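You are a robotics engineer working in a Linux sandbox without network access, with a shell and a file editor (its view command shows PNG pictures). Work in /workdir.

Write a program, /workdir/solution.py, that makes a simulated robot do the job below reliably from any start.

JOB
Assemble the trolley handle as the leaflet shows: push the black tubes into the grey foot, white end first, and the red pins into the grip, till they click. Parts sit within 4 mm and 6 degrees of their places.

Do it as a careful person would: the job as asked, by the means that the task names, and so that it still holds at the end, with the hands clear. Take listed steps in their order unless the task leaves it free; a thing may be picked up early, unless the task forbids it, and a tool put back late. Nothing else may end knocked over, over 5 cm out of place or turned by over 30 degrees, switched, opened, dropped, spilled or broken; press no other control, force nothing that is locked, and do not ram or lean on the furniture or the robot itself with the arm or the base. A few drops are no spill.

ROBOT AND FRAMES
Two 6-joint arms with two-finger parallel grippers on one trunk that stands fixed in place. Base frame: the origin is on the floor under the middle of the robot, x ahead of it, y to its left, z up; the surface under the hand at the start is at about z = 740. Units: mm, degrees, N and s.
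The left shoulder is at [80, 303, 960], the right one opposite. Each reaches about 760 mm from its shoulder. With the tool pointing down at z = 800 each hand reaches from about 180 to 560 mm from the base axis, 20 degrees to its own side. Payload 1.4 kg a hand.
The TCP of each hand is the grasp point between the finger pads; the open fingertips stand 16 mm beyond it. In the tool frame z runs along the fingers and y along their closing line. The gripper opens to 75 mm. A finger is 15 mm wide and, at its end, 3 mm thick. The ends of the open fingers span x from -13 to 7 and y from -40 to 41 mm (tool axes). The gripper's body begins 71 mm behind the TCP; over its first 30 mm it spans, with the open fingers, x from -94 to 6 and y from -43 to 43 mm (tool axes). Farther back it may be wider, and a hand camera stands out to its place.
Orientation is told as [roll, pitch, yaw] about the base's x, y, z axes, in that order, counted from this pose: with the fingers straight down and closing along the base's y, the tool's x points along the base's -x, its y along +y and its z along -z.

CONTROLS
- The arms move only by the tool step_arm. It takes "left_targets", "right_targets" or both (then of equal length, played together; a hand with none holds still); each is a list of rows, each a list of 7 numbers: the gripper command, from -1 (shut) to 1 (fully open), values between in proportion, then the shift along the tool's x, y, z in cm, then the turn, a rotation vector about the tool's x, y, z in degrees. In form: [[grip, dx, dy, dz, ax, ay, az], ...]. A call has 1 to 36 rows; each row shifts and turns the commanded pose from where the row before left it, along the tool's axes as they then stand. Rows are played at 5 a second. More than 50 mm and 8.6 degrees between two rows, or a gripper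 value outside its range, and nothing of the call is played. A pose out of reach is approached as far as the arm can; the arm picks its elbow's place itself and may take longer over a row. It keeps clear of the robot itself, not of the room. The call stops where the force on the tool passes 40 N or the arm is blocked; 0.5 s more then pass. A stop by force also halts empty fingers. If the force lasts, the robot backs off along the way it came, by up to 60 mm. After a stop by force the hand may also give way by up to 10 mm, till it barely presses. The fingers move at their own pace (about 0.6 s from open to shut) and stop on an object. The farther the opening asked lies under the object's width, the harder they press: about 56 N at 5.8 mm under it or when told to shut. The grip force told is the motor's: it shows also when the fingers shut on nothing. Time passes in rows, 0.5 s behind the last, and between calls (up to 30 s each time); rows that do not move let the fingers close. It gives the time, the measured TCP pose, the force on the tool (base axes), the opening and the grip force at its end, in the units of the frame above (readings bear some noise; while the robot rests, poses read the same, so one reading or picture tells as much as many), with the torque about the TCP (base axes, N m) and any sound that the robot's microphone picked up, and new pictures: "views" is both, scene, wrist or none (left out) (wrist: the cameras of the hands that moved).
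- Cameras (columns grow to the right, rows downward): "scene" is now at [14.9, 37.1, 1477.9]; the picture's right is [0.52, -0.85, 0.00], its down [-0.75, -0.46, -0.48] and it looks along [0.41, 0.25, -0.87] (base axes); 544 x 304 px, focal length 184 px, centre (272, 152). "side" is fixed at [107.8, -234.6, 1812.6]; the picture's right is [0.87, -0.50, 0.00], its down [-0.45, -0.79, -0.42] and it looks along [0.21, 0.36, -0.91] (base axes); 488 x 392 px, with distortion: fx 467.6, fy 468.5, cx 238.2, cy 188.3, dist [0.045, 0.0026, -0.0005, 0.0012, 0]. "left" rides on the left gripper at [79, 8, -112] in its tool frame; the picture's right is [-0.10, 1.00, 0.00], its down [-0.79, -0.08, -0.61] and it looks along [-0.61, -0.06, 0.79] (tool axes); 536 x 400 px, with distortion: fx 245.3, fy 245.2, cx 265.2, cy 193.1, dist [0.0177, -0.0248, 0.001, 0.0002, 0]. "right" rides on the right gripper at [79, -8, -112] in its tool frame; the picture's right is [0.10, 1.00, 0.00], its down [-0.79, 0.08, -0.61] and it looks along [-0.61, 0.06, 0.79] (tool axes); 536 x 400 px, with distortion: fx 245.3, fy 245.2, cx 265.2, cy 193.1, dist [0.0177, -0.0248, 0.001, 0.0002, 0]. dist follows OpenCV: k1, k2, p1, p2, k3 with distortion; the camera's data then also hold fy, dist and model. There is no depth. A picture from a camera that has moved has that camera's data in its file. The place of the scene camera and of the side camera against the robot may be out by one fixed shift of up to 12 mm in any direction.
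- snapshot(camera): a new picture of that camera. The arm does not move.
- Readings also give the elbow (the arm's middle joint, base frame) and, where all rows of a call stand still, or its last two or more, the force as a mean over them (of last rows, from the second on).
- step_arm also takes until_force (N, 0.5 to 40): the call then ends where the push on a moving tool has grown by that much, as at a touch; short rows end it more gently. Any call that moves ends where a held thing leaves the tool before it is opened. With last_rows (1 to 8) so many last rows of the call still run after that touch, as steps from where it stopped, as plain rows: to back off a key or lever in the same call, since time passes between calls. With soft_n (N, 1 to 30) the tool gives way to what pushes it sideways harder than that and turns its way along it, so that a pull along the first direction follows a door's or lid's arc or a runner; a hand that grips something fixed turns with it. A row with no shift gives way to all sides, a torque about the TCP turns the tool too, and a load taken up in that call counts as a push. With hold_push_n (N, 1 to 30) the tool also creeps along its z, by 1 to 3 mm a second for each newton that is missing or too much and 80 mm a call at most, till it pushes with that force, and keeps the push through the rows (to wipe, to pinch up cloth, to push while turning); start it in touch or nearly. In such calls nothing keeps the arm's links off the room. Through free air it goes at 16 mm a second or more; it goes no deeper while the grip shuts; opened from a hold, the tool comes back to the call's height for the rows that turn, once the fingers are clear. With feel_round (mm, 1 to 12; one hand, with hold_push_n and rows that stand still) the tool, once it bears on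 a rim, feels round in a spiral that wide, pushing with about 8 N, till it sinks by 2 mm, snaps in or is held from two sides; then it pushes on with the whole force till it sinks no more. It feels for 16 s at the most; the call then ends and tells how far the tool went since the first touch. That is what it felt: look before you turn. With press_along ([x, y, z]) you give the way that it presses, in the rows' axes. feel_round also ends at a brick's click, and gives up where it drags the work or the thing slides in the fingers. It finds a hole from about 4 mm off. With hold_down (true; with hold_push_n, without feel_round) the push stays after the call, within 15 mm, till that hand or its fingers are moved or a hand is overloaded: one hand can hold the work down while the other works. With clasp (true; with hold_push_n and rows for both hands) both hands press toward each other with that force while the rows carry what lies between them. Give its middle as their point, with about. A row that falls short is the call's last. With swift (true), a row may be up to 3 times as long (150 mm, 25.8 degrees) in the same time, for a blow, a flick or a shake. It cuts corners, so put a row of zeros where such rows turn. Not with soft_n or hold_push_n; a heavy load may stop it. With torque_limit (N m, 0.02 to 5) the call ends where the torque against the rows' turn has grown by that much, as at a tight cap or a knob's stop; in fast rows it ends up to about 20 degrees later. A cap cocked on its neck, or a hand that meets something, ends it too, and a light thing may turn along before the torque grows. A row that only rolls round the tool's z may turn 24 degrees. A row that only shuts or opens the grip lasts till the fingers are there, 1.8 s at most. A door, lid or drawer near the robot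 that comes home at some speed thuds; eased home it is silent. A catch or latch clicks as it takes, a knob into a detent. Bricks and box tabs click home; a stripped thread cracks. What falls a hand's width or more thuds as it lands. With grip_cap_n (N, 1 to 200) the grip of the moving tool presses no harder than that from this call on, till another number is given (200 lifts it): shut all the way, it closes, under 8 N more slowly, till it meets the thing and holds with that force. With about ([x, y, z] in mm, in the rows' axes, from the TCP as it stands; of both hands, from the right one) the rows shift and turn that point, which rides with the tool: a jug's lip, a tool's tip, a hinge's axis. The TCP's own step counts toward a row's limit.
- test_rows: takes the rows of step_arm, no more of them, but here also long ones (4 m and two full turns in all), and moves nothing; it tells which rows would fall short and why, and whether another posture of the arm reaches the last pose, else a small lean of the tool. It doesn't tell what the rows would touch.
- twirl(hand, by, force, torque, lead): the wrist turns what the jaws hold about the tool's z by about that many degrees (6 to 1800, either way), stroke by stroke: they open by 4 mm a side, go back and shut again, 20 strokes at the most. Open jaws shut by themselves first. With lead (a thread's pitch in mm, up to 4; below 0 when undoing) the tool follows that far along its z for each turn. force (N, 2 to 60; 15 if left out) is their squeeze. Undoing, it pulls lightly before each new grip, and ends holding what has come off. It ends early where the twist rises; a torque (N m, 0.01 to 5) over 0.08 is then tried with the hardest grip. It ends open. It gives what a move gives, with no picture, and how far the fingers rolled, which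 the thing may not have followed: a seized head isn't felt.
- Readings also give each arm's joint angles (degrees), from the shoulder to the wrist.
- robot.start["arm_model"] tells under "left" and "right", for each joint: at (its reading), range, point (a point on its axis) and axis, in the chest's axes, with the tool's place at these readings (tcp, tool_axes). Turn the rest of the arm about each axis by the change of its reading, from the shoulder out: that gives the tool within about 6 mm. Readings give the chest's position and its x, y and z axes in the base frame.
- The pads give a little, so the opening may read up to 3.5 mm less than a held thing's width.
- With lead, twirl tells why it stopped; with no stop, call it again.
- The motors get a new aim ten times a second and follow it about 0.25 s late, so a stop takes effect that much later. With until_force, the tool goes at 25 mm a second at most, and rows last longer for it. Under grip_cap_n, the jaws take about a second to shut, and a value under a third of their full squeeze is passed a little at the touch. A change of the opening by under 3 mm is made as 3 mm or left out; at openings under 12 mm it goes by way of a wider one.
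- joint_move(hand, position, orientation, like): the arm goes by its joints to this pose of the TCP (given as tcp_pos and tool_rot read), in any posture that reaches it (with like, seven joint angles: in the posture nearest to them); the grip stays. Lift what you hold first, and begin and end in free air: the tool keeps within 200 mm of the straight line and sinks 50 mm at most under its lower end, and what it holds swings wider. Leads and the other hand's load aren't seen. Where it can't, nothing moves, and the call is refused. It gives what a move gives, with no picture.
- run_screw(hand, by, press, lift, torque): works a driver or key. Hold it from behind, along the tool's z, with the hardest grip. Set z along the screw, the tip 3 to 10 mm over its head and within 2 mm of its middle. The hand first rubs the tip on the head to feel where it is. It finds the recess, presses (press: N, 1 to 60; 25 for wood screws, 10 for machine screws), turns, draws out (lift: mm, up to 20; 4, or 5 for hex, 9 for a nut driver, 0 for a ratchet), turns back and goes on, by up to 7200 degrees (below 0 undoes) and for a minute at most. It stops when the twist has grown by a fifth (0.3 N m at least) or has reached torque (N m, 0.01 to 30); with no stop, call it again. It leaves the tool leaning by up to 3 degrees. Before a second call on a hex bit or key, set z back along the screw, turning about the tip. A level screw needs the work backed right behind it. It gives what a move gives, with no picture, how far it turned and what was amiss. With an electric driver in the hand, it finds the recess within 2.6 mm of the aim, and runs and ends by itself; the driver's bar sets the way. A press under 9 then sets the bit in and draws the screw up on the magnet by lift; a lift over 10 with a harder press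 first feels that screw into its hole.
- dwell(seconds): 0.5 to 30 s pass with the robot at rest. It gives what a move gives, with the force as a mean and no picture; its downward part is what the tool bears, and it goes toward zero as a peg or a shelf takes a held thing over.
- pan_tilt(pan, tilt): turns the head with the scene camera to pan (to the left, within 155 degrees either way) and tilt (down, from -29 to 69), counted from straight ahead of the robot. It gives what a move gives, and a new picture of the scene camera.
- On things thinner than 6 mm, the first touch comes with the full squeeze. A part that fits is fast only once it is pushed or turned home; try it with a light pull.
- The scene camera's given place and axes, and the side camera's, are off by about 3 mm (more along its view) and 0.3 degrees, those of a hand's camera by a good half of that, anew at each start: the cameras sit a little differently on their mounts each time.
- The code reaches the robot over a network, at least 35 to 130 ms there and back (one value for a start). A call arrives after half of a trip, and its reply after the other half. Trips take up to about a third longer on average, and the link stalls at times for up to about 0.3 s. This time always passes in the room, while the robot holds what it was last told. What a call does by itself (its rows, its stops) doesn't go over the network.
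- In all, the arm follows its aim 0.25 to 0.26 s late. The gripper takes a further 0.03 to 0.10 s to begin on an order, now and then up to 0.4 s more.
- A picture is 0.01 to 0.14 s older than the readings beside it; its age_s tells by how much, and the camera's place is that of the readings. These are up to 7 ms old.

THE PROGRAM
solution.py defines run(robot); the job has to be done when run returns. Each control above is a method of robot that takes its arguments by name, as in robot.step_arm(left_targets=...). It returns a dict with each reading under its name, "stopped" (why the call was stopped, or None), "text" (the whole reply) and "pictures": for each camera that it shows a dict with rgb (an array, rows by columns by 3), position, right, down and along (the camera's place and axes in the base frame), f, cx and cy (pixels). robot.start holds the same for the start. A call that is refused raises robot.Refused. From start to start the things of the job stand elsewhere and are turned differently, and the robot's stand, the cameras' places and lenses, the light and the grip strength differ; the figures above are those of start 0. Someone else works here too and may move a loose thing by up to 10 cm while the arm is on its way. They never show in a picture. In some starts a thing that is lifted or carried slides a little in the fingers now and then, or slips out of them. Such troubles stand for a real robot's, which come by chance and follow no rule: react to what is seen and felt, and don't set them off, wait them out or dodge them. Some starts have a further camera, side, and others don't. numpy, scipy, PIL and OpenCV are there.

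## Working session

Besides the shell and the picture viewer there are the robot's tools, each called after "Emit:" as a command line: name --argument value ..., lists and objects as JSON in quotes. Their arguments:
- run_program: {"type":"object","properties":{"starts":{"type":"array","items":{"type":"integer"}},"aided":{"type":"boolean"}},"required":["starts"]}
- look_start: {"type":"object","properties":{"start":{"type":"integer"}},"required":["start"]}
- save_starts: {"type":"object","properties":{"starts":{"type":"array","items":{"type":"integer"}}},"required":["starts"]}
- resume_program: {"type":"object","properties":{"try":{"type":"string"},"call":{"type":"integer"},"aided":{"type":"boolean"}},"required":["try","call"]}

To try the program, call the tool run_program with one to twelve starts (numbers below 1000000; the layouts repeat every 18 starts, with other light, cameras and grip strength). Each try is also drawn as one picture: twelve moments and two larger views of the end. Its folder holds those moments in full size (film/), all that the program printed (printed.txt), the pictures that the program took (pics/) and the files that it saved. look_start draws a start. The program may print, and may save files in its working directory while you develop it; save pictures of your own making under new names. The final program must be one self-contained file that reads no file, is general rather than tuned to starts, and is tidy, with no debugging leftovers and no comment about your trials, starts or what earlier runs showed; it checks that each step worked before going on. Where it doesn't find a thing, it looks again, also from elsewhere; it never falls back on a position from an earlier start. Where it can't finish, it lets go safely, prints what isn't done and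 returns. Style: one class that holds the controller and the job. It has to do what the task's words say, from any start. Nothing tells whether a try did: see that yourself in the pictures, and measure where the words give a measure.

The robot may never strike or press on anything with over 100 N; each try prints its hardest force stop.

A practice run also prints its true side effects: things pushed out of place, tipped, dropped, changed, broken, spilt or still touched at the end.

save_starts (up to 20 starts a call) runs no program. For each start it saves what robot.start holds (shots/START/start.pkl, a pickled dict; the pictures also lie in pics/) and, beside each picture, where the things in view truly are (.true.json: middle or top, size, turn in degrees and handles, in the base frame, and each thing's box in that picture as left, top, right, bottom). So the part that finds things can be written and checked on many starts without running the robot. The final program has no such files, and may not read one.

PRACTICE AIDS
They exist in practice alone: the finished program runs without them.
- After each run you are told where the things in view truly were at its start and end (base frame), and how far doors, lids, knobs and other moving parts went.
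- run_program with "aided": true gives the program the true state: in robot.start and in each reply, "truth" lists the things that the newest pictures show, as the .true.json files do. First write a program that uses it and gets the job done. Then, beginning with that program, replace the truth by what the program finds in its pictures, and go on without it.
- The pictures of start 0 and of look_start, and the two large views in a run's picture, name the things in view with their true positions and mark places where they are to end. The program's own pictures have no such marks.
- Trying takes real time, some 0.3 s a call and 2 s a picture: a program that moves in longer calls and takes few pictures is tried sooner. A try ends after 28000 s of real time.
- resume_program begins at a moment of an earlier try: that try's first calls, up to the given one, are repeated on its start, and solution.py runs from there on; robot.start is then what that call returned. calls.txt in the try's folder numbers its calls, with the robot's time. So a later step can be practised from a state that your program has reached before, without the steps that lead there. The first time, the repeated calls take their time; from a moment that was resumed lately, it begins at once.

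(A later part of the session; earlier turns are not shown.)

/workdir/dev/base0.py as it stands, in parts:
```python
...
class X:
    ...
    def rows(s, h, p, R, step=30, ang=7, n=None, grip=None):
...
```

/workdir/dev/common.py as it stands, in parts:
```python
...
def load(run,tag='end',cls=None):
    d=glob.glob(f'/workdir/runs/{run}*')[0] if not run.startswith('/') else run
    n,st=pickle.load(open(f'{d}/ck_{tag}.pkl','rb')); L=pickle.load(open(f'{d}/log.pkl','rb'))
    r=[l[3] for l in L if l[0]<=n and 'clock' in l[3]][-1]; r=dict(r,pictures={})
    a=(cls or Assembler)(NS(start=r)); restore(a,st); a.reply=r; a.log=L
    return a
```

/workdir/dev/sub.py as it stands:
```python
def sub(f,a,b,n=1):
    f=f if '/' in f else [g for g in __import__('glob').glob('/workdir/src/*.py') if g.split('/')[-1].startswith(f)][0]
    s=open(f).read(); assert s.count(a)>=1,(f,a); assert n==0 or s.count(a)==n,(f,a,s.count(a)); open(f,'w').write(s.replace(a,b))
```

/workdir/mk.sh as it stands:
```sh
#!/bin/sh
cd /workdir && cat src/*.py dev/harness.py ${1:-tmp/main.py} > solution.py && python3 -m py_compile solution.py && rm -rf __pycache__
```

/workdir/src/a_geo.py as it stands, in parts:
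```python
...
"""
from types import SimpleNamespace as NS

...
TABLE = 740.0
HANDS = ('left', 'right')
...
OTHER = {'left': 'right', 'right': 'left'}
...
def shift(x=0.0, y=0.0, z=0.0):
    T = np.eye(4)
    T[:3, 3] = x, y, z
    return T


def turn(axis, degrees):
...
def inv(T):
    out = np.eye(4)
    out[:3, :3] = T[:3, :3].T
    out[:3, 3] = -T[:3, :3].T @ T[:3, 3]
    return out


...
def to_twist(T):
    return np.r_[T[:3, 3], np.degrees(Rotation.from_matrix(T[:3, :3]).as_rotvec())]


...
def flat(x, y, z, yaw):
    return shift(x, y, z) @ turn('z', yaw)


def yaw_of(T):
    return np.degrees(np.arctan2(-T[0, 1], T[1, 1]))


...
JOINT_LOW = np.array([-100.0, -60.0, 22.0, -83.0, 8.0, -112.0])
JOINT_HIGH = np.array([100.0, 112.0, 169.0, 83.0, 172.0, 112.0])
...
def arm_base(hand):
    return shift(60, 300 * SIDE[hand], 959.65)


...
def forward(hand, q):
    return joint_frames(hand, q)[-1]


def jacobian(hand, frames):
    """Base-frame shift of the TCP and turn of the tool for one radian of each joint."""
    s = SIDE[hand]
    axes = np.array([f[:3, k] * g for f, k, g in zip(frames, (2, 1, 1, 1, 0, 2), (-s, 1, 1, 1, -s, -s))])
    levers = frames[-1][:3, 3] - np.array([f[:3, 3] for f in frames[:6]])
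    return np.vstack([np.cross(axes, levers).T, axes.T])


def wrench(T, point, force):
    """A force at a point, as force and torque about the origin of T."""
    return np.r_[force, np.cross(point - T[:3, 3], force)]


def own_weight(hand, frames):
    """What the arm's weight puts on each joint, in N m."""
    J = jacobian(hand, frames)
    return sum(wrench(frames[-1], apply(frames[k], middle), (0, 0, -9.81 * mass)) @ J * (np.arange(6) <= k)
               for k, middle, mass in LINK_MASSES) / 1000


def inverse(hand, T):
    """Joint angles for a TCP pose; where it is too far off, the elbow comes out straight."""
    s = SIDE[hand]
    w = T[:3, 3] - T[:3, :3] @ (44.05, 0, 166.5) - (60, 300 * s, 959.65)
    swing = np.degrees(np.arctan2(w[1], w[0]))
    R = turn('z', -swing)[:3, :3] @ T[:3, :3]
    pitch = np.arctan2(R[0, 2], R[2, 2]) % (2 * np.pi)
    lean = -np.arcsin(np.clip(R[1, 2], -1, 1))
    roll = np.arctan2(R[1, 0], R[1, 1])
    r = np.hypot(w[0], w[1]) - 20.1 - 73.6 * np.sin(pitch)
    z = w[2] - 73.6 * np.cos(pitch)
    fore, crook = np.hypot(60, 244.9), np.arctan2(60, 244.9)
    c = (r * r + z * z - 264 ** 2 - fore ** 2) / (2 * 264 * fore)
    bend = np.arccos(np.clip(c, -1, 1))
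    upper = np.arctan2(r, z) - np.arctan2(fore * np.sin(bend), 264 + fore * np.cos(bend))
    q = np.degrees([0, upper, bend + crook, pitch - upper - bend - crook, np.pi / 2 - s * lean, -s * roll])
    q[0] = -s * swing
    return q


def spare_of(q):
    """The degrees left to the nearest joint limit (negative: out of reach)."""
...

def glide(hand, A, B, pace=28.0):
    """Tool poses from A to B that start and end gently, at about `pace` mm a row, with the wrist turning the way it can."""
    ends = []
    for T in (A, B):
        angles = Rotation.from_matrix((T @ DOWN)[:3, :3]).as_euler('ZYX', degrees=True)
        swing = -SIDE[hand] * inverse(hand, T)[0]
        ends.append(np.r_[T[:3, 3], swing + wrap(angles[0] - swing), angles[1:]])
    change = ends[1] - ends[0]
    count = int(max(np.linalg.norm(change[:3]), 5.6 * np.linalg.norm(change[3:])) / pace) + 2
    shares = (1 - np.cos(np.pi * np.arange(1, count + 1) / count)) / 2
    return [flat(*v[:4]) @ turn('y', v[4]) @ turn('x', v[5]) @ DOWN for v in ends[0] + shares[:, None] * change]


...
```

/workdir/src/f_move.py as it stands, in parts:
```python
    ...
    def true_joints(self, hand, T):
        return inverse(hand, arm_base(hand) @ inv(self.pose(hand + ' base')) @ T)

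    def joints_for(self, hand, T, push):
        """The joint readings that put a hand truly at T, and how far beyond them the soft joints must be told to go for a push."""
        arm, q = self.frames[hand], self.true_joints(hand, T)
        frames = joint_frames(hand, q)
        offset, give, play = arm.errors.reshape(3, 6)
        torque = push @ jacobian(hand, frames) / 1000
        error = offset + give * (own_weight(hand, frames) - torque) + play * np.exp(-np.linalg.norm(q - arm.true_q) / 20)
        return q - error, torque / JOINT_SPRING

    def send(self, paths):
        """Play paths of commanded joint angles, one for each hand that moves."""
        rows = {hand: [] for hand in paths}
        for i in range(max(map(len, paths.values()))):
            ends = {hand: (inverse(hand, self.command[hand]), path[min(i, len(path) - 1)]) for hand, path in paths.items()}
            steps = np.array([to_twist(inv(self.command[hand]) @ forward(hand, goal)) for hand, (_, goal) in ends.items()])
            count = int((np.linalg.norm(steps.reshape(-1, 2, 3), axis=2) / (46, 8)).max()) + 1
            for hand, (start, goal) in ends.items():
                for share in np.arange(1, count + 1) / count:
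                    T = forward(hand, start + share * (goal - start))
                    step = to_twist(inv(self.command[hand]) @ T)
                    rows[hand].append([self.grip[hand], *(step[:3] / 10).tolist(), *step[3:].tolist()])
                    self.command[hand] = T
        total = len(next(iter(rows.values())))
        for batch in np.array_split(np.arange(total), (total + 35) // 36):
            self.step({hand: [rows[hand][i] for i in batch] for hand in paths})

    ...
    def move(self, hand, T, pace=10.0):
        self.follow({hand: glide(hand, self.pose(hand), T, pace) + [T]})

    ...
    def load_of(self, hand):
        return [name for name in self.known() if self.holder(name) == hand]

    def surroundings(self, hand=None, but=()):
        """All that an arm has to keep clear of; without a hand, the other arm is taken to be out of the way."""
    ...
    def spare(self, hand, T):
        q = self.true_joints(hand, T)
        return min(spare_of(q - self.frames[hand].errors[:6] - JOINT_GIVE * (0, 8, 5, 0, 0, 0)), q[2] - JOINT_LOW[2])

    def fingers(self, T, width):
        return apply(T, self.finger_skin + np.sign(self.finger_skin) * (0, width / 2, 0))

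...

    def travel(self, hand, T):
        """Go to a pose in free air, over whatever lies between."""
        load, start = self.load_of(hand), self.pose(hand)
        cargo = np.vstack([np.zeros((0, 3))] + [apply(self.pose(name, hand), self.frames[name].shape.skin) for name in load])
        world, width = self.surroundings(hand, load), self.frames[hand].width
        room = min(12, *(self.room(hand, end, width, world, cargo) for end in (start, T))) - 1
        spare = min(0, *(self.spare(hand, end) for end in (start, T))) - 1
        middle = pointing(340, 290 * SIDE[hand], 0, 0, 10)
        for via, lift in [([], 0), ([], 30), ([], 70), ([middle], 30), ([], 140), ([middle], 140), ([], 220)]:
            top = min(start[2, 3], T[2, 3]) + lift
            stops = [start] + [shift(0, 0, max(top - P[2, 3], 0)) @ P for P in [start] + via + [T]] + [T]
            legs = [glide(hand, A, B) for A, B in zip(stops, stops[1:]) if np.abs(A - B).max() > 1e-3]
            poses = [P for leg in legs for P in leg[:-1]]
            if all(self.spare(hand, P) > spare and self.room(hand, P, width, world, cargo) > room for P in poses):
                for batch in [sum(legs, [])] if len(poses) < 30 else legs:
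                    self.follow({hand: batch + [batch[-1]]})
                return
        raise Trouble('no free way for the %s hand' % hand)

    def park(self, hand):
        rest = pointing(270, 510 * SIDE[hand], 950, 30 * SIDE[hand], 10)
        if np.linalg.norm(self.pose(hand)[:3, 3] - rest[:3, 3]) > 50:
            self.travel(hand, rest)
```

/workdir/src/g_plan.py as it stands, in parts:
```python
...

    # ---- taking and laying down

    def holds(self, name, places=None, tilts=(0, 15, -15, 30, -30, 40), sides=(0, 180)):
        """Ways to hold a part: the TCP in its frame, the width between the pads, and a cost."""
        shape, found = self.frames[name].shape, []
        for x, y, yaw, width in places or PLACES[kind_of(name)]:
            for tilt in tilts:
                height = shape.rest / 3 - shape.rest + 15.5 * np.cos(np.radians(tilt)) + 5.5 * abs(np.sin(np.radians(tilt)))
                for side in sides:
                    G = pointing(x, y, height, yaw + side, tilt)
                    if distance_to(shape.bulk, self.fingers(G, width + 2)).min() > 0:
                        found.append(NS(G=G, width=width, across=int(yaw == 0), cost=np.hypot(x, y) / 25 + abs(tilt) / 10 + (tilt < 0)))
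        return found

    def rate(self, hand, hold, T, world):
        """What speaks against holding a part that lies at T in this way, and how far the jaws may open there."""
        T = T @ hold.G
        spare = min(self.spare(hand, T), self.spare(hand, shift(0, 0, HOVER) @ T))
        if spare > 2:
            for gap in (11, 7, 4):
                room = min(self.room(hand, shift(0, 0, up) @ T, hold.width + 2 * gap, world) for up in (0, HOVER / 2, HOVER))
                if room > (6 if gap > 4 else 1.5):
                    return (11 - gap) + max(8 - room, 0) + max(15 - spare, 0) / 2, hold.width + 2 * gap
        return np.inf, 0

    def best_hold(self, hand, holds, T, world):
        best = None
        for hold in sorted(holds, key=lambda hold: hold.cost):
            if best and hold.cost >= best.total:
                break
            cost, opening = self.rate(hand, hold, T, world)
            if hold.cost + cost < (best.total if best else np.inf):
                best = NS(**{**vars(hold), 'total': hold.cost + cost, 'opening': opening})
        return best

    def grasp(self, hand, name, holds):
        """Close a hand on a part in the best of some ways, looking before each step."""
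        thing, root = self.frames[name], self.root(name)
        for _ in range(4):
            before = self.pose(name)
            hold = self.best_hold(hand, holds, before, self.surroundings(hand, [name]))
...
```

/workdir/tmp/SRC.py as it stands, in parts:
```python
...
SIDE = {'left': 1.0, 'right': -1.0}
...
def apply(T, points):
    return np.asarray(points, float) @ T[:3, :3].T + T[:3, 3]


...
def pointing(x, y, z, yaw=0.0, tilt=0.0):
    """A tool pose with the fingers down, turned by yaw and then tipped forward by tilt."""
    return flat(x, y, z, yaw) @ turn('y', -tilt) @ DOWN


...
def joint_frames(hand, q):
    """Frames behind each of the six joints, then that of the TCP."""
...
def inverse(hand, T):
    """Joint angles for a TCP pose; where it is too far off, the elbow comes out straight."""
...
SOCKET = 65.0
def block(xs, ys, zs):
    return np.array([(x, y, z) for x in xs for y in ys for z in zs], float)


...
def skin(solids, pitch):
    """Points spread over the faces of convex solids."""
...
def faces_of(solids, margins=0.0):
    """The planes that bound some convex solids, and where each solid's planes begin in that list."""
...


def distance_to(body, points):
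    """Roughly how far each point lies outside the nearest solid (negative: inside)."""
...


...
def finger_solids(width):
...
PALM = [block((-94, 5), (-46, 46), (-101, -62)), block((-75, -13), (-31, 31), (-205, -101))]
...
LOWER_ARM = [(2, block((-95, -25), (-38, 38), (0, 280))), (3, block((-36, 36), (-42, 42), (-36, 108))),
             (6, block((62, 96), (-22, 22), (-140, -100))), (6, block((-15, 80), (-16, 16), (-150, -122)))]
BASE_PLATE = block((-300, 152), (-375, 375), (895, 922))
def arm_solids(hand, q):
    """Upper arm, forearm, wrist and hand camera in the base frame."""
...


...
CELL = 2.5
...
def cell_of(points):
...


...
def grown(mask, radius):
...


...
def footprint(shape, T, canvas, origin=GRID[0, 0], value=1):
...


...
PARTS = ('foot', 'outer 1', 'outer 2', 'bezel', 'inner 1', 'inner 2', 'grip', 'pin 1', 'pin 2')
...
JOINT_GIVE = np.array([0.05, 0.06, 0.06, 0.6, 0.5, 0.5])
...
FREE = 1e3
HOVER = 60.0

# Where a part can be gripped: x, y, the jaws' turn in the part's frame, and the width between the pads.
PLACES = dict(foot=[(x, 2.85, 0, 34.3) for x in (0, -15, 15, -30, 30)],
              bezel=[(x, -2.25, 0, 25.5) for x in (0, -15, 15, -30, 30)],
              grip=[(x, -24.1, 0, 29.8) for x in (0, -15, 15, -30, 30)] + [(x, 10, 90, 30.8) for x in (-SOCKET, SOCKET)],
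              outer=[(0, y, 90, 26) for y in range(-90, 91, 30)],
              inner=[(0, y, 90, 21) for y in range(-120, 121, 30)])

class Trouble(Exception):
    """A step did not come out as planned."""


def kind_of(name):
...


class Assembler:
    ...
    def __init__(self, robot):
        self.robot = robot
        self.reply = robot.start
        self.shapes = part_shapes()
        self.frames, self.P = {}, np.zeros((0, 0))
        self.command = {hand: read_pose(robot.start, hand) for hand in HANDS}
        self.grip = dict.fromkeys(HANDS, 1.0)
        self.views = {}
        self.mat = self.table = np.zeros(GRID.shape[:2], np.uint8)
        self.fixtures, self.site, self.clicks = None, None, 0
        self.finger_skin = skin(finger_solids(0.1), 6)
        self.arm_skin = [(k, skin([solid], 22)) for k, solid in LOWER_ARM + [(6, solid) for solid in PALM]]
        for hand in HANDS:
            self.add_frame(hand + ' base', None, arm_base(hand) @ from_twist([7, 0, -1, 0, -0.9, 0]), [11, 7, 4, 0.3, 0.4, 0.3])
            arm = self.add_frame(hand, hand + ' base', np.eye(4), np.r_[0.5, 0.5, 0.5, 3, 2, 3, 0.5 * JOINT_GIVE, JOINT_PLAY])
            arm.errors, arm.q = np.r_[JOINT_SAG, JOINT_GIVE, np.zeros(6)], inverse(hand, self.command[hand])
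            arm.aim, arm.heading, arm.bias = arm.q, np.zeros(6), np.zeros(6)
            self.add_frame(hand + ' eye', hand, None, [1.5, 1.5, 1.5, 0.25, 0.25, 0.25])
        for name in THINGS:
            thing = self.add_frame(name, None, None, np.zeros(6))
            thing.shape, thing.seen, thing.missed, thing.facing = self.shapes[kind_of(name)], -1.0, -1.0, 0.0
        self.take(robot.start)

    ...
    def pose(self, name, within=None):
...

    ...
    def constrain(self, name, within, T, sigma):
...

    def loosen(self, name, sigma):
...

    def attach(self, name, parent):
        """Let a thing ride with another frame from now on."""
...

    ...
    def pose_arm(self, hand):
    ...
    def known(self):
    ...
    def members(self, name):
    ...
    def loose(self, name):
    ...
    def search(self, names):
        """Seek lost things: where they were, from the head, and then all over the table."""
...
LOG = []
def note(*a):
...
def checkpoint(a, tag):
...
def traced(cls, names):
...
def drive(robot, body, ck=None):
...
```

```bash
cd /workdir && cat > tmp/t.py <<'EOF'
exec(open('/workdir/dev/common.py').read())
import re
out=sum([pickle.load(open(f'runs/017_start{s}/out.pkl','rb')) for s in (1,2)],[])
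sk=[(k,skin([s],8)) for k,s in LOWER_ARM+[(6,s) for s in PALM]+[(6,s) for s in finger_solids(45)[2:3]]]
def dist(p,lo=(-300,-375,895),hi=(152,375,922)): return np.linalg.norm(np.maximum(np.maximum(np.array(lo)-p,p-hi),0),axis=1).min()
D=[];other=0
for h,y,z,yaw,tilt,w,n,t in out:
    m=re.search(r"\(row (\d+): the arm would meet the robot's body; short by ([\d.]+) mm and ([\d.]+)",t)
    if m and int(m[1])==n and float(m[3])<1:
        T=pointing(140+float(m[2]),y,z,yaw,tilt); F=joint_frames(h,inverse(h,T))
        d=[dist(apply(F[k],p)) for k,p in sk]
        D.append((h,140+float(m[2]),y,z,yaw,tilt,np.array(d)))
    else: other+=1; print(h,round(y),z,round(yaw),tilt,n,t[:150]) if other<12 else 0
print(len(D),other)
for k in range(len(sk)):
    v=np.array([d[-1].min() for d in D if d[-1].argmin()==k]); 
    if len(v): print(k,len(v),np.percentile(v,[0,10,50,90,100]))
for d in sorted(D,key=lambda d:-d[-1].min())[:14]: print(d[0],np.array(d[1:6]),d[-1])
pickle.dump(D,open('tmp/bound.pkl','wb'))
EOF
python3 tmp/t.py
```

```text
396 0
0 6 [ 0.4  1.3  4.1 29.2 32.5]
1 85 [ 0.  16.9 24.7 33.3 41.5]
2 78 [ 0.   0.   0.  21.8 42.7]
3 9 [ 0.7 12.5 26.9 33.1 50.7]
4 145 [ 0.   2.2 20.  32.9 58.3]
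5 3 [ 0.   3.  15.  45.7 53.4]
6 70 [ 0.   6.4 16.8 25.7 46.3]
right [ 233.  -383.6  790.   -97.   -30. ] [145.2  96.3  59.5  65.8  58.3  82.3  60.4]
left [233.  321.9 757.   95.5 -30. ] [ 87.5  60.8  57.5  60.1  57.   53.4 125.6]
left [232.  357.5 757.   92.8 -15. ] [ 88.6  62.6  59.2  63.1  51.2  55.6 123.5]
right [ 311.  -114.3  757.   -19.3   30. ] [ 68.   62.4  59.2  50.7 106.2  65.5 133.1]
right [ 224.  -383.5  820.   -88.9  -30. ] [163.3 100.7  52.6  67.9  48.5  82.4  46.3]
left [184.  305.4 850.   -6.5 -30. ] [184.9 109.8  52.4  74.8  53.3  90.3  45.3]
left [238.  402.9 820.  118.2   0. ] [123.4  64.7  95.9  75.7  43.   58.  112.2]
right [ 226.  -406.3  790.   -81.8  -15. ] [147.5 101.1  42.7  52.1  66.3  89.3  68.1]
left [211.  377.2 850.   78.9 -30. ] [177.7 104.1  58.6  78.4  41.8  80.3  86.3]
left [246.  331.4 790.  100.5 -15. ] [ 88.2  48.3  77.5  69.1  41.6  53.5 119.7]
right [ 225.  -371.   757.    84.4  -30. ] [ 55.6  41.5  50.3  56.3  57.6  51.4 123.8]
right [ 222.  -234.9  757.   -77.1  -30. ] [74.2 54.2 41.3 52.6 59.7 61.3 80.7]
left [224.  333.4 790.  -76.6 -30. ] [85.3 41.8 43.  56.2 40.8 59.9 52.8]
left [222.  224.  757.  -75.4 -30. ] [75.7 48.2 40.5 52.4 60.7 64.3 81.2]
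```

```bash
cd /workdir && cat > tmp/t.py <<'EOF'
exec(open('/workdir/dev/common.py').read())
D=pickle.load(open('tmp/bound.pkl','rb'))
sk=[(k,skin([s],8)) for k,s in LOWER_ARM+[(6,s) for s in PALM]+[(6,s) for s in finger_solids(60)]]
def dist(p,lo=(-300,-375,895),hi=(152,375,922)): return np.linalg.norm(np.maximum(np.maximum(np.array(lo)-p,p-hi),0),axis=1).min()
R=[]
for h,x,y,z,yaw,tilt,d in D:
    T=pointing(x,y,z,yaw,tilt); q=inverse(h,T); F=joint_frames(h,q)
    P=[apply(F[k],p) for k,p in sk]
    d=np.array([dist(p) for p in P]); d=np.r_[d[:6],d[6:].min()]
    up=faces_of(arm_solids(h,q)[:1]+[block((10,110),(300*SIDE[h]-50,300*SIDE[h]+50),(922,1000))])
    u=np.array([distance_to(up,p).min() for p in P[1:6]])
    R.append((h,x,y*SIDE[h],z,yaw*SIDE[h],tilt,d,u,q))
for lab,sel in (('far',[r for r in R if r[2]<130]),('near',[r for r in R if r[2]>=130])):
    print(lab,len(sel))
    for k in (0,1,4,5,6):
        v=np.array([r[6][k] for r in sel if r[6][[0,1,4,5,6]].min()==r[6][k]])
        if len(v): print(' ',k,len(v),np.percentile(v,[0,10,25,50,75,90,100]))
    for r in sorted(sel,key=lambda r:-r[6][[0,1,4,5,6]].min())[:7]: print('   ',r[0],np.array(r[1:6]),r[6].round(),r[7].round(),r[8].round())
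    for r in sorted(sel,key=lambda r:r[6][[0,1,4,5,6]].min())[:4]: print('  <',r[0],np.array(r[1:6]),r[6].round(),r[7].round(),r[8].round())
print('xmin at 757 by tilt / yaw')
for r in sorted([r for r in R if r[3]==757 and r[1]<215],key=lambda r:(r[5],r[4])): print(np.array(r[1:6]).round().astype(int),end=' ')
EOF
python3 tmp/t.py
```

```text
far 191
  0 5 [ 0.4  1.1  2.2  3.7  4.4 17.2 25.8]
  1 58 [ 0.  14.9 20.5 24.  30.9 39.7 87.1]
  4 42 [ 0.   0.   0.   5.  30.4 34.  36. ]
  5 2 [ 0.   1.5  3.7  7.5 11.2 13.5 15. ]
  6 101 [ 0.   0.   0.   7.1 15.6 20.8 60.8]
    left [290.  111.3 757.   19.1  15. ] [ 98.  87.  29.  27. 103.  96. 122.] [128. 146. 137. 136. 132.] [ 39.  25. 131.  17. 103.  58.]
    left [ 292.  -150.7  757.    19.3   15. ] [108.  86.  30.  29. 104.  98. 123.] [126. 230. 210. 227. 144.] [ 63.  66.  53.  59. 105.  82.]
    right [289.  -25.6 757.   24.1  15. ] [104.  83.  29.  28.  99.  95. 118.] [169. 276. 268. 211. 221.] [ 55.  42. 100.  35. 105.  79.]
    right [281.  100.2 757.  -25.3  15. ] [ 83.  76.  27.  22.  91.  86. 111.] [120.  75.  86. 142. 138.] [ 42.  24. 133.   9.  94.  16.]
    right [311.  114.3 757.   19.3  30. ] [ 68.  62.  59.  51. 106.  65. 131.] [112. 149. 140. 134. 129.] [ 44.  24. 135.   7. 117.  60.]
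    left [180.  107.6 790.   13.2 -30. ] [129.  85.   0.  21.  62.  85.  61.] [126. 105. 116.  91. 123.] [ 35.  33. 124.  45.  68.  44.]
    left [317.   45.1 820.  -15.2  45. ] [ 59.  43.  29.  21.  81.  56. 104.] [ 94. 140. 147. 146. 139.] [ 53.  13. 140. -11. 116.  29.]
  < left [208.   48.9 850.  -91.    0. ] [121.  60.  45.  64.   8.  37.   0.] [171. 105. 121. 195. 189.] [ 63.  19. 113.  48.  90. -27.]
  < left [210.   61.4 850.  -85.7  30. ] [111.  49.  25.  32.   9.  33.   0.] [ 76.  67.  73. 131. 100.] [ 53.  -4. 142.  16.  74. -29.]
  < left [210.  -39.  850.  -82.4  15. ] [123.  59.  20.  37.   9.  39.   0.] [169. 158. 172. 252. 210.] [ 66.  23. 106.  36.  86. -16.]
  < left [ 215.   -32.6  850.  -112.9    0. ] [120.  60.  72.  66.   0.  29.   0.] [165. 171. 179. 234. 197.] [ 70.  33.  92.  55.  90. -43.]
near 205
  1 40 [12.1 21.7 24.7 29.9 36.2 45.8 54.2]
  4 41 [ 0.   0.  18.1 30.4 35.3 50.5 70.1]
  5 2 [53.4 57.  62.3 71.2 80.1 85.5 89. ]
  6 128 [ 0.   0.   1.5 10.2 17.6 28.6 66.2]
    right [274.  418.7 757.   41.6  15. ] [ 93.  89.  30.  28.  99.  89. 121.] [ 89.  55.  67. 110. 113.] [-29.  16. 146.   4.  93.  12.]
    right [221.  416.3 757.   67.6   0. ] [101.  83.  12.  24.  70.  80.  91.] [94. 54. 66. 77. 90.] [-41.  18. 143.  18.  90.  26.]
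    right [226.  406.3 790.   81.8 -15. ] [147. 101.  43.  52.  66.  89.  66.] [106.  76.  91.  74.  99.] [-47.  21. 133.  38.  82.  34.]
    right [233.  383.6 790.   97.  -30. ] [145.  96.  60.  66.  58.  82.  57.] [104.  80.  95.  72.  91.] [-52.  29. 132.  42.  69.  41.]
    left [193.  338.5 820.   18.5 -30. ] [169. 102.  29.  52.  57.  91.  55.] [139.  45.  65.  94. 132.] [-17.  25. 128.  57.  89.   1.]
    right [222.  234.9 757.   77.1 -30. ] [74. 54. 41. 53. 60. 61. 78.] [85. 66. 78. 77. 96.] [-16.  28. 149.  18.  64.  58.]
    left [224.  307.1 820.   12.9   0. ] [137.  81.   0.  20.  57.  78.  54.] [118.  13.  30.  99. 120.] [ -5.  -1. 145.  36.  90.   8.]
  < left [208.  181.5 850.  -88.9   0. ] [122.  60.  43.  63.  10.  38.   0.] [82. 48. 65. 64. 82.] [ 48.  -3. 139.  44.  90. -41.]
  < left [191.  164.5 850.   20.   30. ] [118.  56.   0.   0.   0.  22.   0.] [51. 62. 75. 49. 60.] [ 60. -16. 149.  41. 119.  78.]
  < left [212.  237.7 850.  -76.1  30. ] [122.  55.   3.  12.   4.  30.   0.] [45. 24. 26. 24. 46.] [  7. -27. 156.  40.  62. -66.]
  < left [ 218.   278.2  850.  -103.   -15. ] [105.  45.  66.  58.   0.  15.   0.] [46. 57. 62. 41. 57.] [ 37.  -9. 149.  47. 104. -65.]
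xmin at 757 by tilt / yaw
[188 276 757 -28 -15] [180 169 757 -20 -15] [201 190 757 -30   0] [195  25 757 -22   0] [193 382 757  -1   0] [190 395 757   3   0] [178  43 757   7   0] [203 292 757  11   0] 
```

```bash
cd /workdir && python3 - <<'EOF'
exec(open('/workdir/dev/sub.py').read())
f='src/a_geo.py'; s=open(f).read(); i=s.index('def inverse('); j=s.index('def glide(')
s=s[:i]+'''def inverse(hand, T):
    """Joint angles for one or many TCP poses; where a pose is too far off, the elbow comes out straight."""
    s = SIDE[hand]
    x, y, z = np.moveaxis(T[..., :3, 3] - T[..., :3, :3] @ (44.05, 0, 166.5) - arm_base(hand)[:3, 3], -1, 0)
    swing = np.arctan2(y, x)
    outward = np.cos(swing) * T[..., 0, 2] + np.sin(swing) * T[..., 1, 2]
    side = [np.cos(swing) * T[..., 1, k] - np.sin(swing) * T[..., 0, k] for k in range(3)]
    pitch, lean, roll = np.arctan2(outward, T[..., 2, 2]) % (2 * np.pi), -np.arcsin(np.clip(side[2], -1, 1)), np.arctan2(side[0], side[1])
    r, z = np.hypot(x, y) - 20.1 - 73.6 * np.sin(pitch), z - 73.6 * np.cos(pitch)
    fore, crook = np.hypot(60, 244.9), np.arctan2(60, 244.9)
    bend = np.arccos(np.clip((r * r + z * z - 264 ** 2 - fore ** 2) / (2 * 264 * fore), -1, 1))
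    upper = np.arctan2(r, z) - np.arctan2(fore * np.sin(bend), 264 + fore * np.cos(bend))
    return np.degrees(np.stack([-s * swing, upper, bend + crook, pitch - upper - bend - crook, np.pi / 2 - s * lean, -s * roll], -1))


def spare_of(q):
    """The degrees left to the nearest joint limit (negative: out of reach)."""
    return np.minimum(q - JOINT_LOW, JOINT_HIGH - q).min(-1)


'''+s[j:]
open(f,'w').write(s)
sub('d_',"arm.aim, arm.heading, arm.bias = arm.q, np.zeros(6), np.zeros(6)","arm.aim, arm.heading, arm.bias, arm.burden = arm.q, np.zeros(6), np.zeros(6), None")
sub('d_',"HOVER = 60.0\n","HOVER = 60.0\nWEIGHT = 0.7\n")
sub('f_',"        torque = push @ jacobian(hand, frames) / 1000\n","""        if arm.burden is not None:
            push = push + wrench(T, apply(T, arm.burden), (0, 0, WEIGHT))
        torque = push @ jacobian(hand, frames) / 1000
""")
sub('f_',"return min(spare_of(q - self.frames[hand].errors[:6] - JOINT_GIVE * (0, 8, 5, 0, 0, 0)), q[2] - JOINT_LOW[2])",
"return np.minimum(spare_of(q - self.frames[hand].errors[:6] - JOINT_GIVE * (0, 8, 5, 0, 0, 0)), q[..., 2] - JOINT_LOW[2])")
sub('f_','''                    step = to_twist(inv(self.command[hand]) @ T)
                    rows[hand].append([self.grip[hand], *(step[:3] / 10).tolist(), *step[3:].tolist()])
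''','''                    rows[hand].append(self.row(hand, self.command[hand], T))
''')
sub('f_','''    def send(self, paths):''','''    def row(self, hand, A, B):
        step = to_twist(inv(A) @ B)
        return [self.grip[hand], *(step[:3] / 10).tolist(), *step[3:].tolist()]

    def send(self, paths):''')
sub('f_','''    def travel(self, hand, T):''','''    def allowed(self, hand, poses):
        """Whether the robot would lead a hand through these poses without stopping short of its own body."""
        poses = poses[::-(len(poses) // 30 + 1)][::-1]
        way = [self.command[hand]] + [forward(hand, self.joints_for(hand, T, np.zeros(6))[0]) for T in poses]
        return 'short' not in self.robot.test_rows(**{hand + '_targets': [self.row(hand, A, B) for A, B in zip(way, way[1:])]})['text']

    def travel(self, hand, T):''')
f='src/f_move.py'; s=open(f).read(); i=s.index('        middle = pointing(340'); j=s.index('    def park(')
s=s[:i]+'''        outside = [shift(max(330 - P[0, 3], 0)) @ P for P in (start, T)]
        for lift in (0, 30, 70, 140, 220):
            for via in ([], outside, [outside[0], ready_pose(hand, 0), outside[1]]):
                top = min(start[2, 3], T[2, 3]) + lift
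                stops = [start] + [shift(0, 0, max(top - P[2, 3], 0)) @ P for P in [start] + via + [T]] + [T]
                legs = [glide(hand, A, B) for A, B in zip(stops, stops[1:]) if np.abs(A - B).max() > 1e-3] or [[T]]
                poses = sum(legs, [])
                if (self.spare(hand, np.array(poses)).min() > spare and all(self.room(hand, P, width, world, cargo) > room for P in poses)
                        and self.allowed(hand, poses)):
                    for batch in [poses] if len(poses) < 34 else legs:
                        self.follow({hand: batch + [batch[-1]]})
                    return
        raise Trouble('no free way for the %s hand' % hand)

'''+s[j:]
open(f,'w').write(s)
sub('a_','''def glide(''','''def ready_pose(hand, z):
    return pointing(360, 280 * SIDE[hand], z, 0, 10)


def glide(''')
f='src/g_plan.py'; s=open(f).read(); i=s.index('    # ---- taking and laying down')
s=s[:i]+'''    # ---- taking and laying down

    def holds(self, name, places=None, tilts=(0, 15, -15, 30, -30, 40), sides=(0, 180), leans=(0,)):
        """Ways to hold a part. G is the TCP in its frame once gripped; a leaning hand comes to `at` from `over`."""
        shape, found = self.frames[name].shape, []
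        for (x, y, yaw, width), tilt, side in product(places or PLACES[kind_of(name)], tilts, sides):
            height = shape.rest / 3 - shape.rest + 15.5 * np.cos(np.radians(tilt)) + 5.5 * abs(np.sin(np.radians(tilt)))
            G = pointing(x, y, height, yaw + side, tilt)
            if distance_to(shape.bulk, self.fingers(G, width + 2)).min() > 0:
                for lean in leans:
                    askew = shift(0, 0, abs(lean) / 6) @ turn('y', lean)
                    found.append(NS(G=G, at=askew @ G, over=askew @ shift(0, 0, HOVER) @ G, width=width, across=int(yaw == 0),
                                    cost=np.hypot(x, y) / 25 + abs(tilt) / 10 + (tilt < 0) + abs(lean)))
        return found

    def rate(self, hand, hold, T, world):
        """What speaks against holding a part that lies at T in this way, and how far the jaws may open there."""
        poses = T @ np.array([hold.at, (hold.at + hold.over) / 2, hold.over])
        spare = self.spare(hand, poses).min()
        for gap in (11, 7, 4) if spare > 2 else ():
            room = min(self.room(hand, P, hold.width + 2 * gap, world) for P in poses)
            if room > (6 if gap > 4 else 1.5):
                return (11 - gap) + max(8 - room, 0) + max(15 - spare, 0) / 2, hold.width + 2 * gap
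        return np.inf, 0

    def clear_of_body(self, hand, hold, T):
        over, ready = T @ hold.over, ready_pose(hand, TABLE + 120)
        outside = shift(max(330 - over[0, 3], 0)) @ over
        return over[0, 3] > 340 or self.allowed(hand, glide(hand, self.pose(hand), ready, 90) + glide(hand, ready, outside, 90) + [over, T @ hold.at])

    def ranked(self, hand, holds, T, world):
        """The holds that will do for a part at T, the best first."""
        queue, holds = [], sorted(holds, key=lambda hold: -hold.cost)
        while queue or holds:
            if holds and (not queue or holds[-1].cost < queue[0].total):
                hold = holds.pop()
                cost, opening = self.rate(hand, hold, T, world)
                if opening:
                    insort(queue, NS(**{**vars(hold), 'total': hold.cost + cost, 'opening': opening}), key=lambda hold: hold.total)
            else:
                yield queue.pop(0)

    def best_hold(self, hand, holds, T, world):
        return next((hold for hold in islice(self.ranked(hand, holds, T, world), 12) if self.clear_of_body(hand, hold, T)), None)

    def grasp(self, hand, name, holds):
        """Close a hand on a part in the best of some ways, looking before each step."""
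        thing, root = self.frames[name], self.root(name)
        for _ in range(4):
            before = self.pose(name)
            hold = self.best_hold(hand, holds, before, self.surroundings(hand, [name]))
            if hold is None:
                raise Trouble('no way to take the %s' % name)
            self.grip[hand] = 1.0
            self.travel(hand, before @ hold.over)
            if self.look(hand, self.members(name)).clock > thing.seen:
                raise Trouble('the %s is not where it was' % name)
            if np.abs(to_twist(inv(before) @ self.pose(name))).max() < 10 and self.rate(hand, hold, self.pose(name), self.surroundings(hand, [name]))[1]:
                break
        self.grip[hand] = hold.opening / 37.5 - 1
        T = self.pose(name) @ (hold.at + (hold.over - hold.at) * (2 * thing.shape.rest + 4) / HOVER)
        self.move(hand, T)
        self.settle(hand, T, tolerance=2)
        before = self.pose(name)
        if self.look(hand, self.members(name)).clock > thing.seen or np.abs(to_twist(inv(before) @ self.pose(name))).max() > 8:
            raise Trouble('the %s has moved' % name)
        T = self.pose(name) @ hold.at
        self.move(hand, T, 6)
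        self.settle(hand, T, tolerance=1.6)
        self.set_jaws(hand, 0)
        if not -4.5 < self.frames[hand].width - hold.width < 4:
            raise Trouble('the jaws did not close on the %s' % name)
        self.frames[hand].hold = hold
        self.frames[root].T = self.frames[root].T @ hold.at @ inv(hold.G) if root == name else self.frames[root].T
        self.attach(root, hand)
        sigma = np.full(6, FREE)
        sigma[[hold.across, 4 - hold.across, 5]] = 0.3, 0.5, 0.3
        self.loosen(root, np.where(sigma < FREE, [2, 2, 0, 1, 1, 1.5], [0.5, 0.5, 0.5, 0.3, 0.3, 0.3]))
        self.constrain(name, hand, inv(hold.G), sigma)

    def lift(self, hand, name):
        arm = self.frames[hand]
        arm.burden = self.pose(name, hand)[:3, 3]
        self.move(hand, self.pose(hand) @ inv(arm.hold.at) @ (0.15 * arm.hold.at + 0.85 * arm.hold.over), 12)
        self.check_hold(hand, name)

    def check_hold(self, hand, name):
        """See that a carried part is still between the fingers, and where."""
        if self.frames[hand].width < self.frames[hand].hold.width - 4.5:
            raise Trouble('the %s slipped out' % name)
        self.loosen(name, [0.3, 0.3, 0.3, 0.2, 0.2, 0.2])
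        self.look(hand, [name])

    def tool_for(self, hand, name, T):
        """Where the tool has to be for the part that it holds to be at T."""
        return T @ inv(self.pose(name, hand))

    def release(self, hand, gap=7.0):
        """Open a hand a little, leave what it held to the table, and go up."""
        self.frames[hand].burden = None
        self.set_jaws(hand, self.frames[hand].width + 2 * gap)
        for name in self.load_of(hand):
            if self.root(name) == name:
                self.attach(name, None)
                self.loosen(name, [1, 1, 3, 1.5, 1.5, 0.6])
                self.rest_on_table(name)
        self.move(hand, shift(0, 0, HOVER) @ self.pose(hand))

    def rest_on_table(self, name):
        T = self.pose(name)
        self.constrain(name, None, flat(T[0, 3], T[1, 3], TABLE + self.frames[name].shape.rest, yaw_of(T)), [FREE, FREE, 0.15, 0.1, 0.2, FREE])

    def shift_part(self, hand, name, hold, T):
        """Carry a part to a place on the table."""
        if not self.load_of(OTHER[hand]):
            self.park(OTHER[hand])
        self.grasp(hand, name, [hold])
        self.lift(hand, name)
        self.travel(hand, self.tool_for(hand, name, shift(0, 0, HOVER - 10) @ T))
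        self.check_hold(hand, name)
        self.move(hand, self.tool_for(hand, name, shift(0, 0, 6) @ T))
        self.settle(hand, self.tool_for(hand, name, shift(0, 0, 6) @ T), tolerance=2)
        self.move(hand, self.tool_for(hand, name, shift(0, 0, -2) @ T), 3)
        self.release(hand, min(7, (hold.opening - hold.width) / 2))
        self.look(hand, [name])

    # ---- making room

    def open_ground(self, but, keep_out=()):
        """For each cell of the table, how far it is from the table's edge and from anything on it."""
        free = self.table.copy()
        for solid in [*self.fixtures, *keep_out]:
            cv2.fillConvexPoly(free, cv2.convexHull(np.stack(cell_of(solid)[::-1], -1).astype(np.int32)), 0)
        for name in self.known():
            if name not in but:
                footprint(self.frames[name].shape, self.pose(name), free, value=0)
        return cv2.distanceTransform(free, cv2.DIST_L2, 5) * CELL

    def spots(self, name, near, keep_out):
        """Free places for a part on the table, by how little they differ from a wanted pose."""
        shape, ground = self.frames[name].shape, self.open_ground([name], keep_out)
        steps = np.array([(x, y) for x in range(-450, 451, 25) for y in range(-750, 751, 25)])
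        middles, poses, costs = apply(near, np.c_[steps, np.zeros(len(steps))])[:, :2], [], []
        for swing in (0, 15, -15, 30, -30, 50, -50, 70, -70, 90, -90, 120, -120, 150, -150, 180):
            T = flat(0, 0, TABLE + shape.rest, yaw_of(near) + swing)
            room = ground[cell_of(middles[:, None] + apply(T, shape.skin[shape.skin[:, 2] > 0])[:, :2])].min(1)
            for k in np.flatnonzero((room > 16) & (middles[:, 0] > 235)):
                poses.append(shift(*middles[k]) @ T)
                costs.append(np.hypot(*steps[k]) / 50 + abs(swing) / 12 + max(36 - room[k], 0) / 4)
        return np.array(poses).reshape(-1, 4, 4)[np.argsort(costs)]

    def relocate(self, name, spots, next_holds=()):
        """Move a part to the first of some spots that a free hand can serve and, if asked, the right hand can take it from."""
        world, now = self.surroundings(None, [name]), self.pose(name)
        holds = self.holds(name, leans=(0, 8, -8, 16, -16, 22, -22) if kind_of(name) in ('outer', 'inner') and now[0, 3] < 270 else (0,))
        if next_holds and len(spots):
            spots = spots[self.spare('right', spots[:, None] @ np.array([hold.over for hold in next_holds])).max(1) > 8]
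        picks = []
        for hand in HANDS if len(spots) else ():
            within = [hold for hold in holds if not self.load_of(hand) and self.spare(hand, spots[:1500] @ hold.G).max() > 5]
            tried = (hold for hold in islice(self.ranked(hand, within, now, world), 150) if self.clear_of_body(hand, hold, now))
            picks += [(hold.total, hand, hold, self.spare(hand, spots @ hold.G) > 5) for hold in islice(tried, 24)]
        picks.sort(key=lambda pick: pick[0])
        options = sorted((total + 2 * np.log(1 + k), k, i) for i, (total, _, _, reached) in enumerate(picks) for k in np.flatnonzero(reached)[:60])
        for _, k, i in options[:400]:
            hand, hold = picks[i][1:3]
            upright = NS(**{**vars(hold), 'at': hold.G, 'over': shift(0, 0, HOVER) @ hold.G})
            if self.rate(hand, upright, spots[k], world)[0] < 8 and self.clear_of_body(hand, upright, spots[k]):
                if not next_holds or self.best_hold('right', next_holds, spots[k], world):
                    self.shift_part(hand, name, hold, spots[k])
                    return True
        return False
'''
open(f,'w').write(s)
sub('a_',"from types import","from bisect import insort\nfrom itertools import islice, product\nfrom types import")
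sub('d_',"\n\nclass Trouble",'''

# For each kind of part: the y of its seat in the foot's frame, and how far it slides from the first touch to there.
SEATS = dict(outer=(-105.0, 30.0), bezel=(-214.4, 20.6), inner=(-135.0, 229.4), grip=(-280.0, 29.0))


class Trouble''')
EOF
python3 --version
cat > src/h_job.py <<'EOF'

    # ---- the job

    def lane(self, kind, x, site):
        """The ground that a part covers on its way to its seat, with room for the fingers."""
        (y, depth), (_, half, back, front) = SEATS[kind], np.abs(np.array(self.shapes[kind].boxes)).max(0)
        return apply(site, block((x - half - 22, x + half + 22), (y - depth - back - 45, y + front), (-13, 13)))

    def zone(self, site):
        return [apply(site, block((-110, 110), (-530, 60), (-13, 13)))]

    def joining_holds(self, name, deep=False):
        """How the right hand holds a part to push it on: from behind, with the camera looking along the tubes."""
        kind = kind_of(name)
        if kind in ('bezel', 'grip'):
            return self.holds(name, PLACES[kind][:3], (0, 15, -15), (0,))
        ys = (-60, -30, -90) if kind == 'outer' else (-120,) if deep else (15, -15, 45, -45)
        holds = self.holds(name, [(0, y, 90, PLACES[kind][0][3]) for y in ys], (30, 20, 38, 10), (0,))
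        for number, hold in enumerate(holds):
            hold.cost = number // 4 + number % 4
        return holds

    def choose_site(self):
        """The place for the foot from which both hands reach all that is to come, with little to clear away."""
        sites = np.array([flat(x, y, TABLE + 13, yaw) for x in range(300, 561, 15) for y in range(150, 391, 15) for yaw in range(-45, 46, 5)])
        spare = np.min([self.spare('left', sites @ pointing(x, 3, 7)) for x in (-30, 30)], 0)
        for name, xs in (('outer 1', (-SOCKET, SOCKET)), ('inner 1', (-SOCKET, SOCKET)), ('bezel', (0,)), ('grip', (0,))):
            y, depth = SEATS[kind_of(name)]
            for x, (gap, deep) in product(xs, ((0, True), (depth + 25, False))):
                G = shift(x, y - gap, 30) @ np.array([hold.G for hold in self.joining_holds(name, deep)[:3]])
                spare = np.minimum(spare, self.spare('right', sites[:, None] @ G).max(1))
        points = np.array([(x, y, 0, 1) for x in range(-95, 96, 19) for y in range(-515, 46, 14)]).T
        cells = cell_of(np.swapaxes(sites @ points, 1, 2))
        room = self.open_ground(PARTS)[cells].min(1)
        cost = np.maximum(25 - spare, 0) / 4 + np.maximum(35 - room, 0) / 8 + np.maximum(370 - sites[:, 0, 3], 0) / 25 + 100 * ((spare < 5) | (room < 10))
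        for name in PARTS[1:]:
            cost += grown(footprint(self.frames[name].shape, self.pose(name), np.zeros_like(self.table)), 6)[cells].max(1)
        if cost.min() >= 100:
            raise Trouble('no room to build the handle')
        self.site = sites[cost.argmin()]

    def staging(self, name, x, site):
        y, depth = SEATS[kind_of(name)]
        return site @ shift(x, y - depth - 30, 0)

    def make_room(self, area, but):
        """Move the loose parts that lie in an area out of the whole working zone."""
        body = faces_of([area])
        for name in PARTS:
            if self.loose(name) and name not in but and distance_to(body, apply(self.pose(name), self.frames[name].shape.skin)).min() < 0:
                T = self.pose(name)
                near = flat(T[0, 3], T[1, 3], 0, yaw_of(self.site) if kind_of(name) != 'pin' else yaw_of(T))
                spots = self.spots(name, near, self.zone(self.site))
                soon = self.joining_holds(name) if kind_of(name) in ('inner', 'grip') else ()
                if not (soon and self.relocate(name, spots, soon) or self.relocate(name, spots)):
                    raise Trouble('cannot move the %s out of the way' % name)

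    def place_foot(self):
        self.make_room(apply(self.site, block((-110, 110), (-45, 60), (-13, 13))), ['foot'])
        if not self.relocate('foot', self.site[None]):
            raise Trouble('cannot bring the foot to its place')

    def fetch(self, name, x):
        """Get a part into the right hand, by way of a place on the table where it cannot be taken as it lies."""
        holds, (y, depth) = self.joining_holds(name), SEATS[kind_of(name)]
        way = self.pose('foot') @ np.array([shift(x, y - depth - 20, HOVER), shift(x, y - depth + 30, 0)])
        holds = [hold for hold in holds if self.spare('right', way @ hold.G).min() > 5]
        for _ in range(3):
            if self.best_hold('right', holds, self.pose(name), self.surroundings(None, [name])):
                self.park('left')
                self.grasp('right', name, holds)
                self.lift('right', name)
                return
            spots = self.spots(name, self.staging(name, x, self.pose('foot')), ())
            if not (self.relocate(name, spots, holds) or self.relocate(name, spots)):
                break
        raise Trouble('cannot get the %s into the right hand' % name)
EOF
cat > tmp/main.py <<'EOF'
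traced(Assembler, ['survey', 'search', 'peek', 'grasp', 'lift', 'release', 'shift_part', 'overview', 'fetch', 'relocate'])
def body(a):
    a.frames['left'].burden = a.frames['right'].burden = None
    a.choose_site(); note('site', a.site[:3, 3], yaw_of(a.site))
    a.place_foot(); checkpoint(a, 'foot')
    name, x = 'outer 1', -SOCKET
    a.make_room(a.lane('outer', x, a.pose('foot')), [name]); checkpoint(a, 'room')
    a.fetch(name, x); checkpoint(a, 'fetched')
def run(robot): drive(robot, body, '/workdir/runs/014_start0/ck_survey.pkl')
EOF
cat > dev/mock.py <<'EOF'
exec(open('/workdir/dev/common.py').read())
class Mock(Assembler):
    """kinematic stand-in: commands are reached at once, everything is seen."""
    def boot(s):
        s.robot=NS(n=0); s.tests=0
        for h in HANDS:
            if not hasattr(s.frames[h],'burden'): s.frames[h].burden=None
        return s
    def follow(s,ways,pushes=None):
        s.robot.n+=1
        for h,p in ways.items():
            arm=s.frames[h]; sp=s.spare(h,np.array(p)).min()
            if sp<-3: note('!! spare',h,sp.round(1))
            arm.q=arm.aim=s.joints_for(h,p[-1],np.zeros(6))[0]; arm.load=own_weight(h,joint_frames(h,arm.q)); arm.errors[12:]=0; s.pose_arm(h); s.command[h]=forward(h,arm.q)
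            arm.width=(s.grip[h]+1)*37.5 if s.grip[h]>-1 else arm.width
    def settle(s,*a,**k): pass
    def set_jaws(s,h,w):
        s.grip[h]=w/37.5-1; s.frames[h].width=w if w>0 else getattr(s,'next_width',0)
    def best_hold(s,*a):
        h=super().best_hold(*a)
        if h: s.next_width=h.width
        return h
    def look(s,h,first=()):
        s.robot.n+=1; s.reply['clock']+=1
        for n in s.known(): s.frames[n].seen=s.reply['clock']
        return NS(clock=s.reply['clock'])
    def allowed(s,h,poses):
        s.tests+=1; plate=faces_of([BASE_PLATE])
        for T in poses:
            F=joint_frames(h,s.true_joints(h,T))
            if distance_to(plate,apply(F[3],s.arm_skin[1][1])).min()<27 or distance_to(plate,apply(F[6],s.arm_skin[5][1])).min()<20 or s.spare(h,T)<-5: return False
        return True
EOF
cat > tmp/t.py <<'EOF'
exec(open('/workdir/dev/mock.py').read())
a=load('014_start0','survey',Mock).boot()
src=open('tmp/main.py').read(); checkpoint=lambda *a:None; exec(src)
t=time.time()
try: body(a)
finally: print('\n'.join(LOG),time.time()-t,a.tests,{n:(a.pose(n)[:2,3].round().tolist(),round(yaw_of(a.pose(n)))) for n in PARTS})
EOF
python3 tmp/t.py
```

```text
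Python 3.13.15
site [420. 210. 753.] 5.0
[0 80s] relocate foot
[0 80s] shift_part left foot
[1 80s] grasp left foot
[6 82s] lift left foot
[12 84s] release left 7
[14 85s] relocate foot
[14 85s] shift_part left foot
[14 85s] grasp left foot
[19 87s] lift left foot
[25 89s] release left 7
[27 90s] relocate grip
[27 90s] shift_part right grip
[28 90s] grasp right grip
[33 92s] lift right grip
[39 94s] release right 7
[41 95s] fetch outer 1 -65.0
[41 95s] grasp right outer 1
[46 97s] lift right outer 1 1.6945314407348633 11 {'foot': ([435.0, 337.0], 5), 'outer 1': ([289.0, 271.0], 4), 'outer 2': ([231.0, 259.0], -1), 'bezel': ([420.0, 477.0], -15), 'inner 1': ([299.0, -45.0], -4), 'inner 2': ([223.0, -21.0], 4), 'grip': ([465.0, -394.0], 5), 'pin 1': ([505.0, -26.0], 86), 'pin 2': ([416.0, -188.0], 30)}
```

```bash
cd /workdir && python3 - <<'EOF'
exec(open('/workdir/dev/sub.py').read())
sub('h_',"        for name in PARTS:\n            if self.loose(name) and name not in but","        for name in PARTS[1:]:\n            if self.loose(name) and name not in but")
sub('h_',"(-13, 13))), ['foot'])","(-13, 13))), [])")
EOF
./mk.sh
```

```text
(no output)
```

Emit:
resume_program --try "014_start0" --call 26 --aided true

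```text
start 0: the program ran to its end; ended at 172 s after 57 calls; force stops 0; side effects: th outer1 is still touched; picture: runs/018_start0/film.png
truly, at the start (base frame, mm): handle foot middle [447.0, 342.0, 753.0], turned -30.0 degrees; guide bezel middle [420.0, 470.0, 753.0], turned -15.0 degrees; inner tube middle [224.0, -28.0, 747.0], turned 4.0 degrees; inner tube middle [300.0, -51.0, 747.0], turned -4.0 degrees; hand grip middle [427.0, 50.0, 753.0], turned 79.0 degrees; outer tube middle [232.0, 252.0, 749.0], turned -1.0 degrees; outer tube middle [289.0, 264.0, 749.0], turned 4.0 degrees; lock pin middle [417.0, -194.0, 748.0], turned -60.0 degrees; lock pin middle [506.0, -32.0, 748.0], turned -4.0 degrees; pin block middle [278.0, -315.0, 750.0], turned -90.0 degrees
truly, at the end (base frame, mm): handle foot middle [421.0, 202.0, 753.0], turned 5.0 degrees; guide bezel middle [420.0, 470.0, 753.0], turned -15.0 degrees; inner tube middle [224.0, -28.0, 747.0], turned 4.0 degrees; inner tube middle [300.0, -51.0, 747.0], turned -4.0 degrees; hand grip middle [467.0, -402.0, 753.0], turned -85.0 degrees; outer tube middle [232.0, 252.0, 749.0], turned -1.0 degrees; outer tube middle [288.0, 263.0, 792.0], turned 4.0 degrees; lock pin middle [417.0, -194.0, 748.0], turned -60.0 degrees; lock pin middle [506.0, -32.0, 748.0], turned -4.0 degrees; leaflet middle [702.0, 114.0, 873.0], turned -91.0 degrees
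```

```bash
cd /workdir && cat > nt.sh <<'EOF'
#!/bin/sh
d=$(ls -d /workdir/runs/${1:-[0-9]}* | tail -1); echo $d; grep -v '^ *\(~\|\^\)' $d/notes.txt | tail -${2:-60} | cut -c1-${3:-260}
EOF
chmod +x nt.sh; ./nt.sh
```

```text
/workdir/runs/018_start0
site [420. 210. 753.] 5.0
[26 80s] relocate foot
[26 80s] shift_part left foot
[28 84s] grasp left foot
[39 98s] lift left foot
[47 110s] release left 7
CK foot call 50 t 114.0
[50 114s] relocate grip
[50 114s] shift_part right grip
[52 118s] grasp right grip
[60 132s] lift right grip
[67 148s] release right 7
CK room call 70 t 152.0
[70 152s] fetch outer 1 -65.0
[71 152s] grasp right outer 1
[81 169s] lift right outer 1
CK fetched call 83 t 172.2
cpu 6
CK end call 83 t 172.2
```

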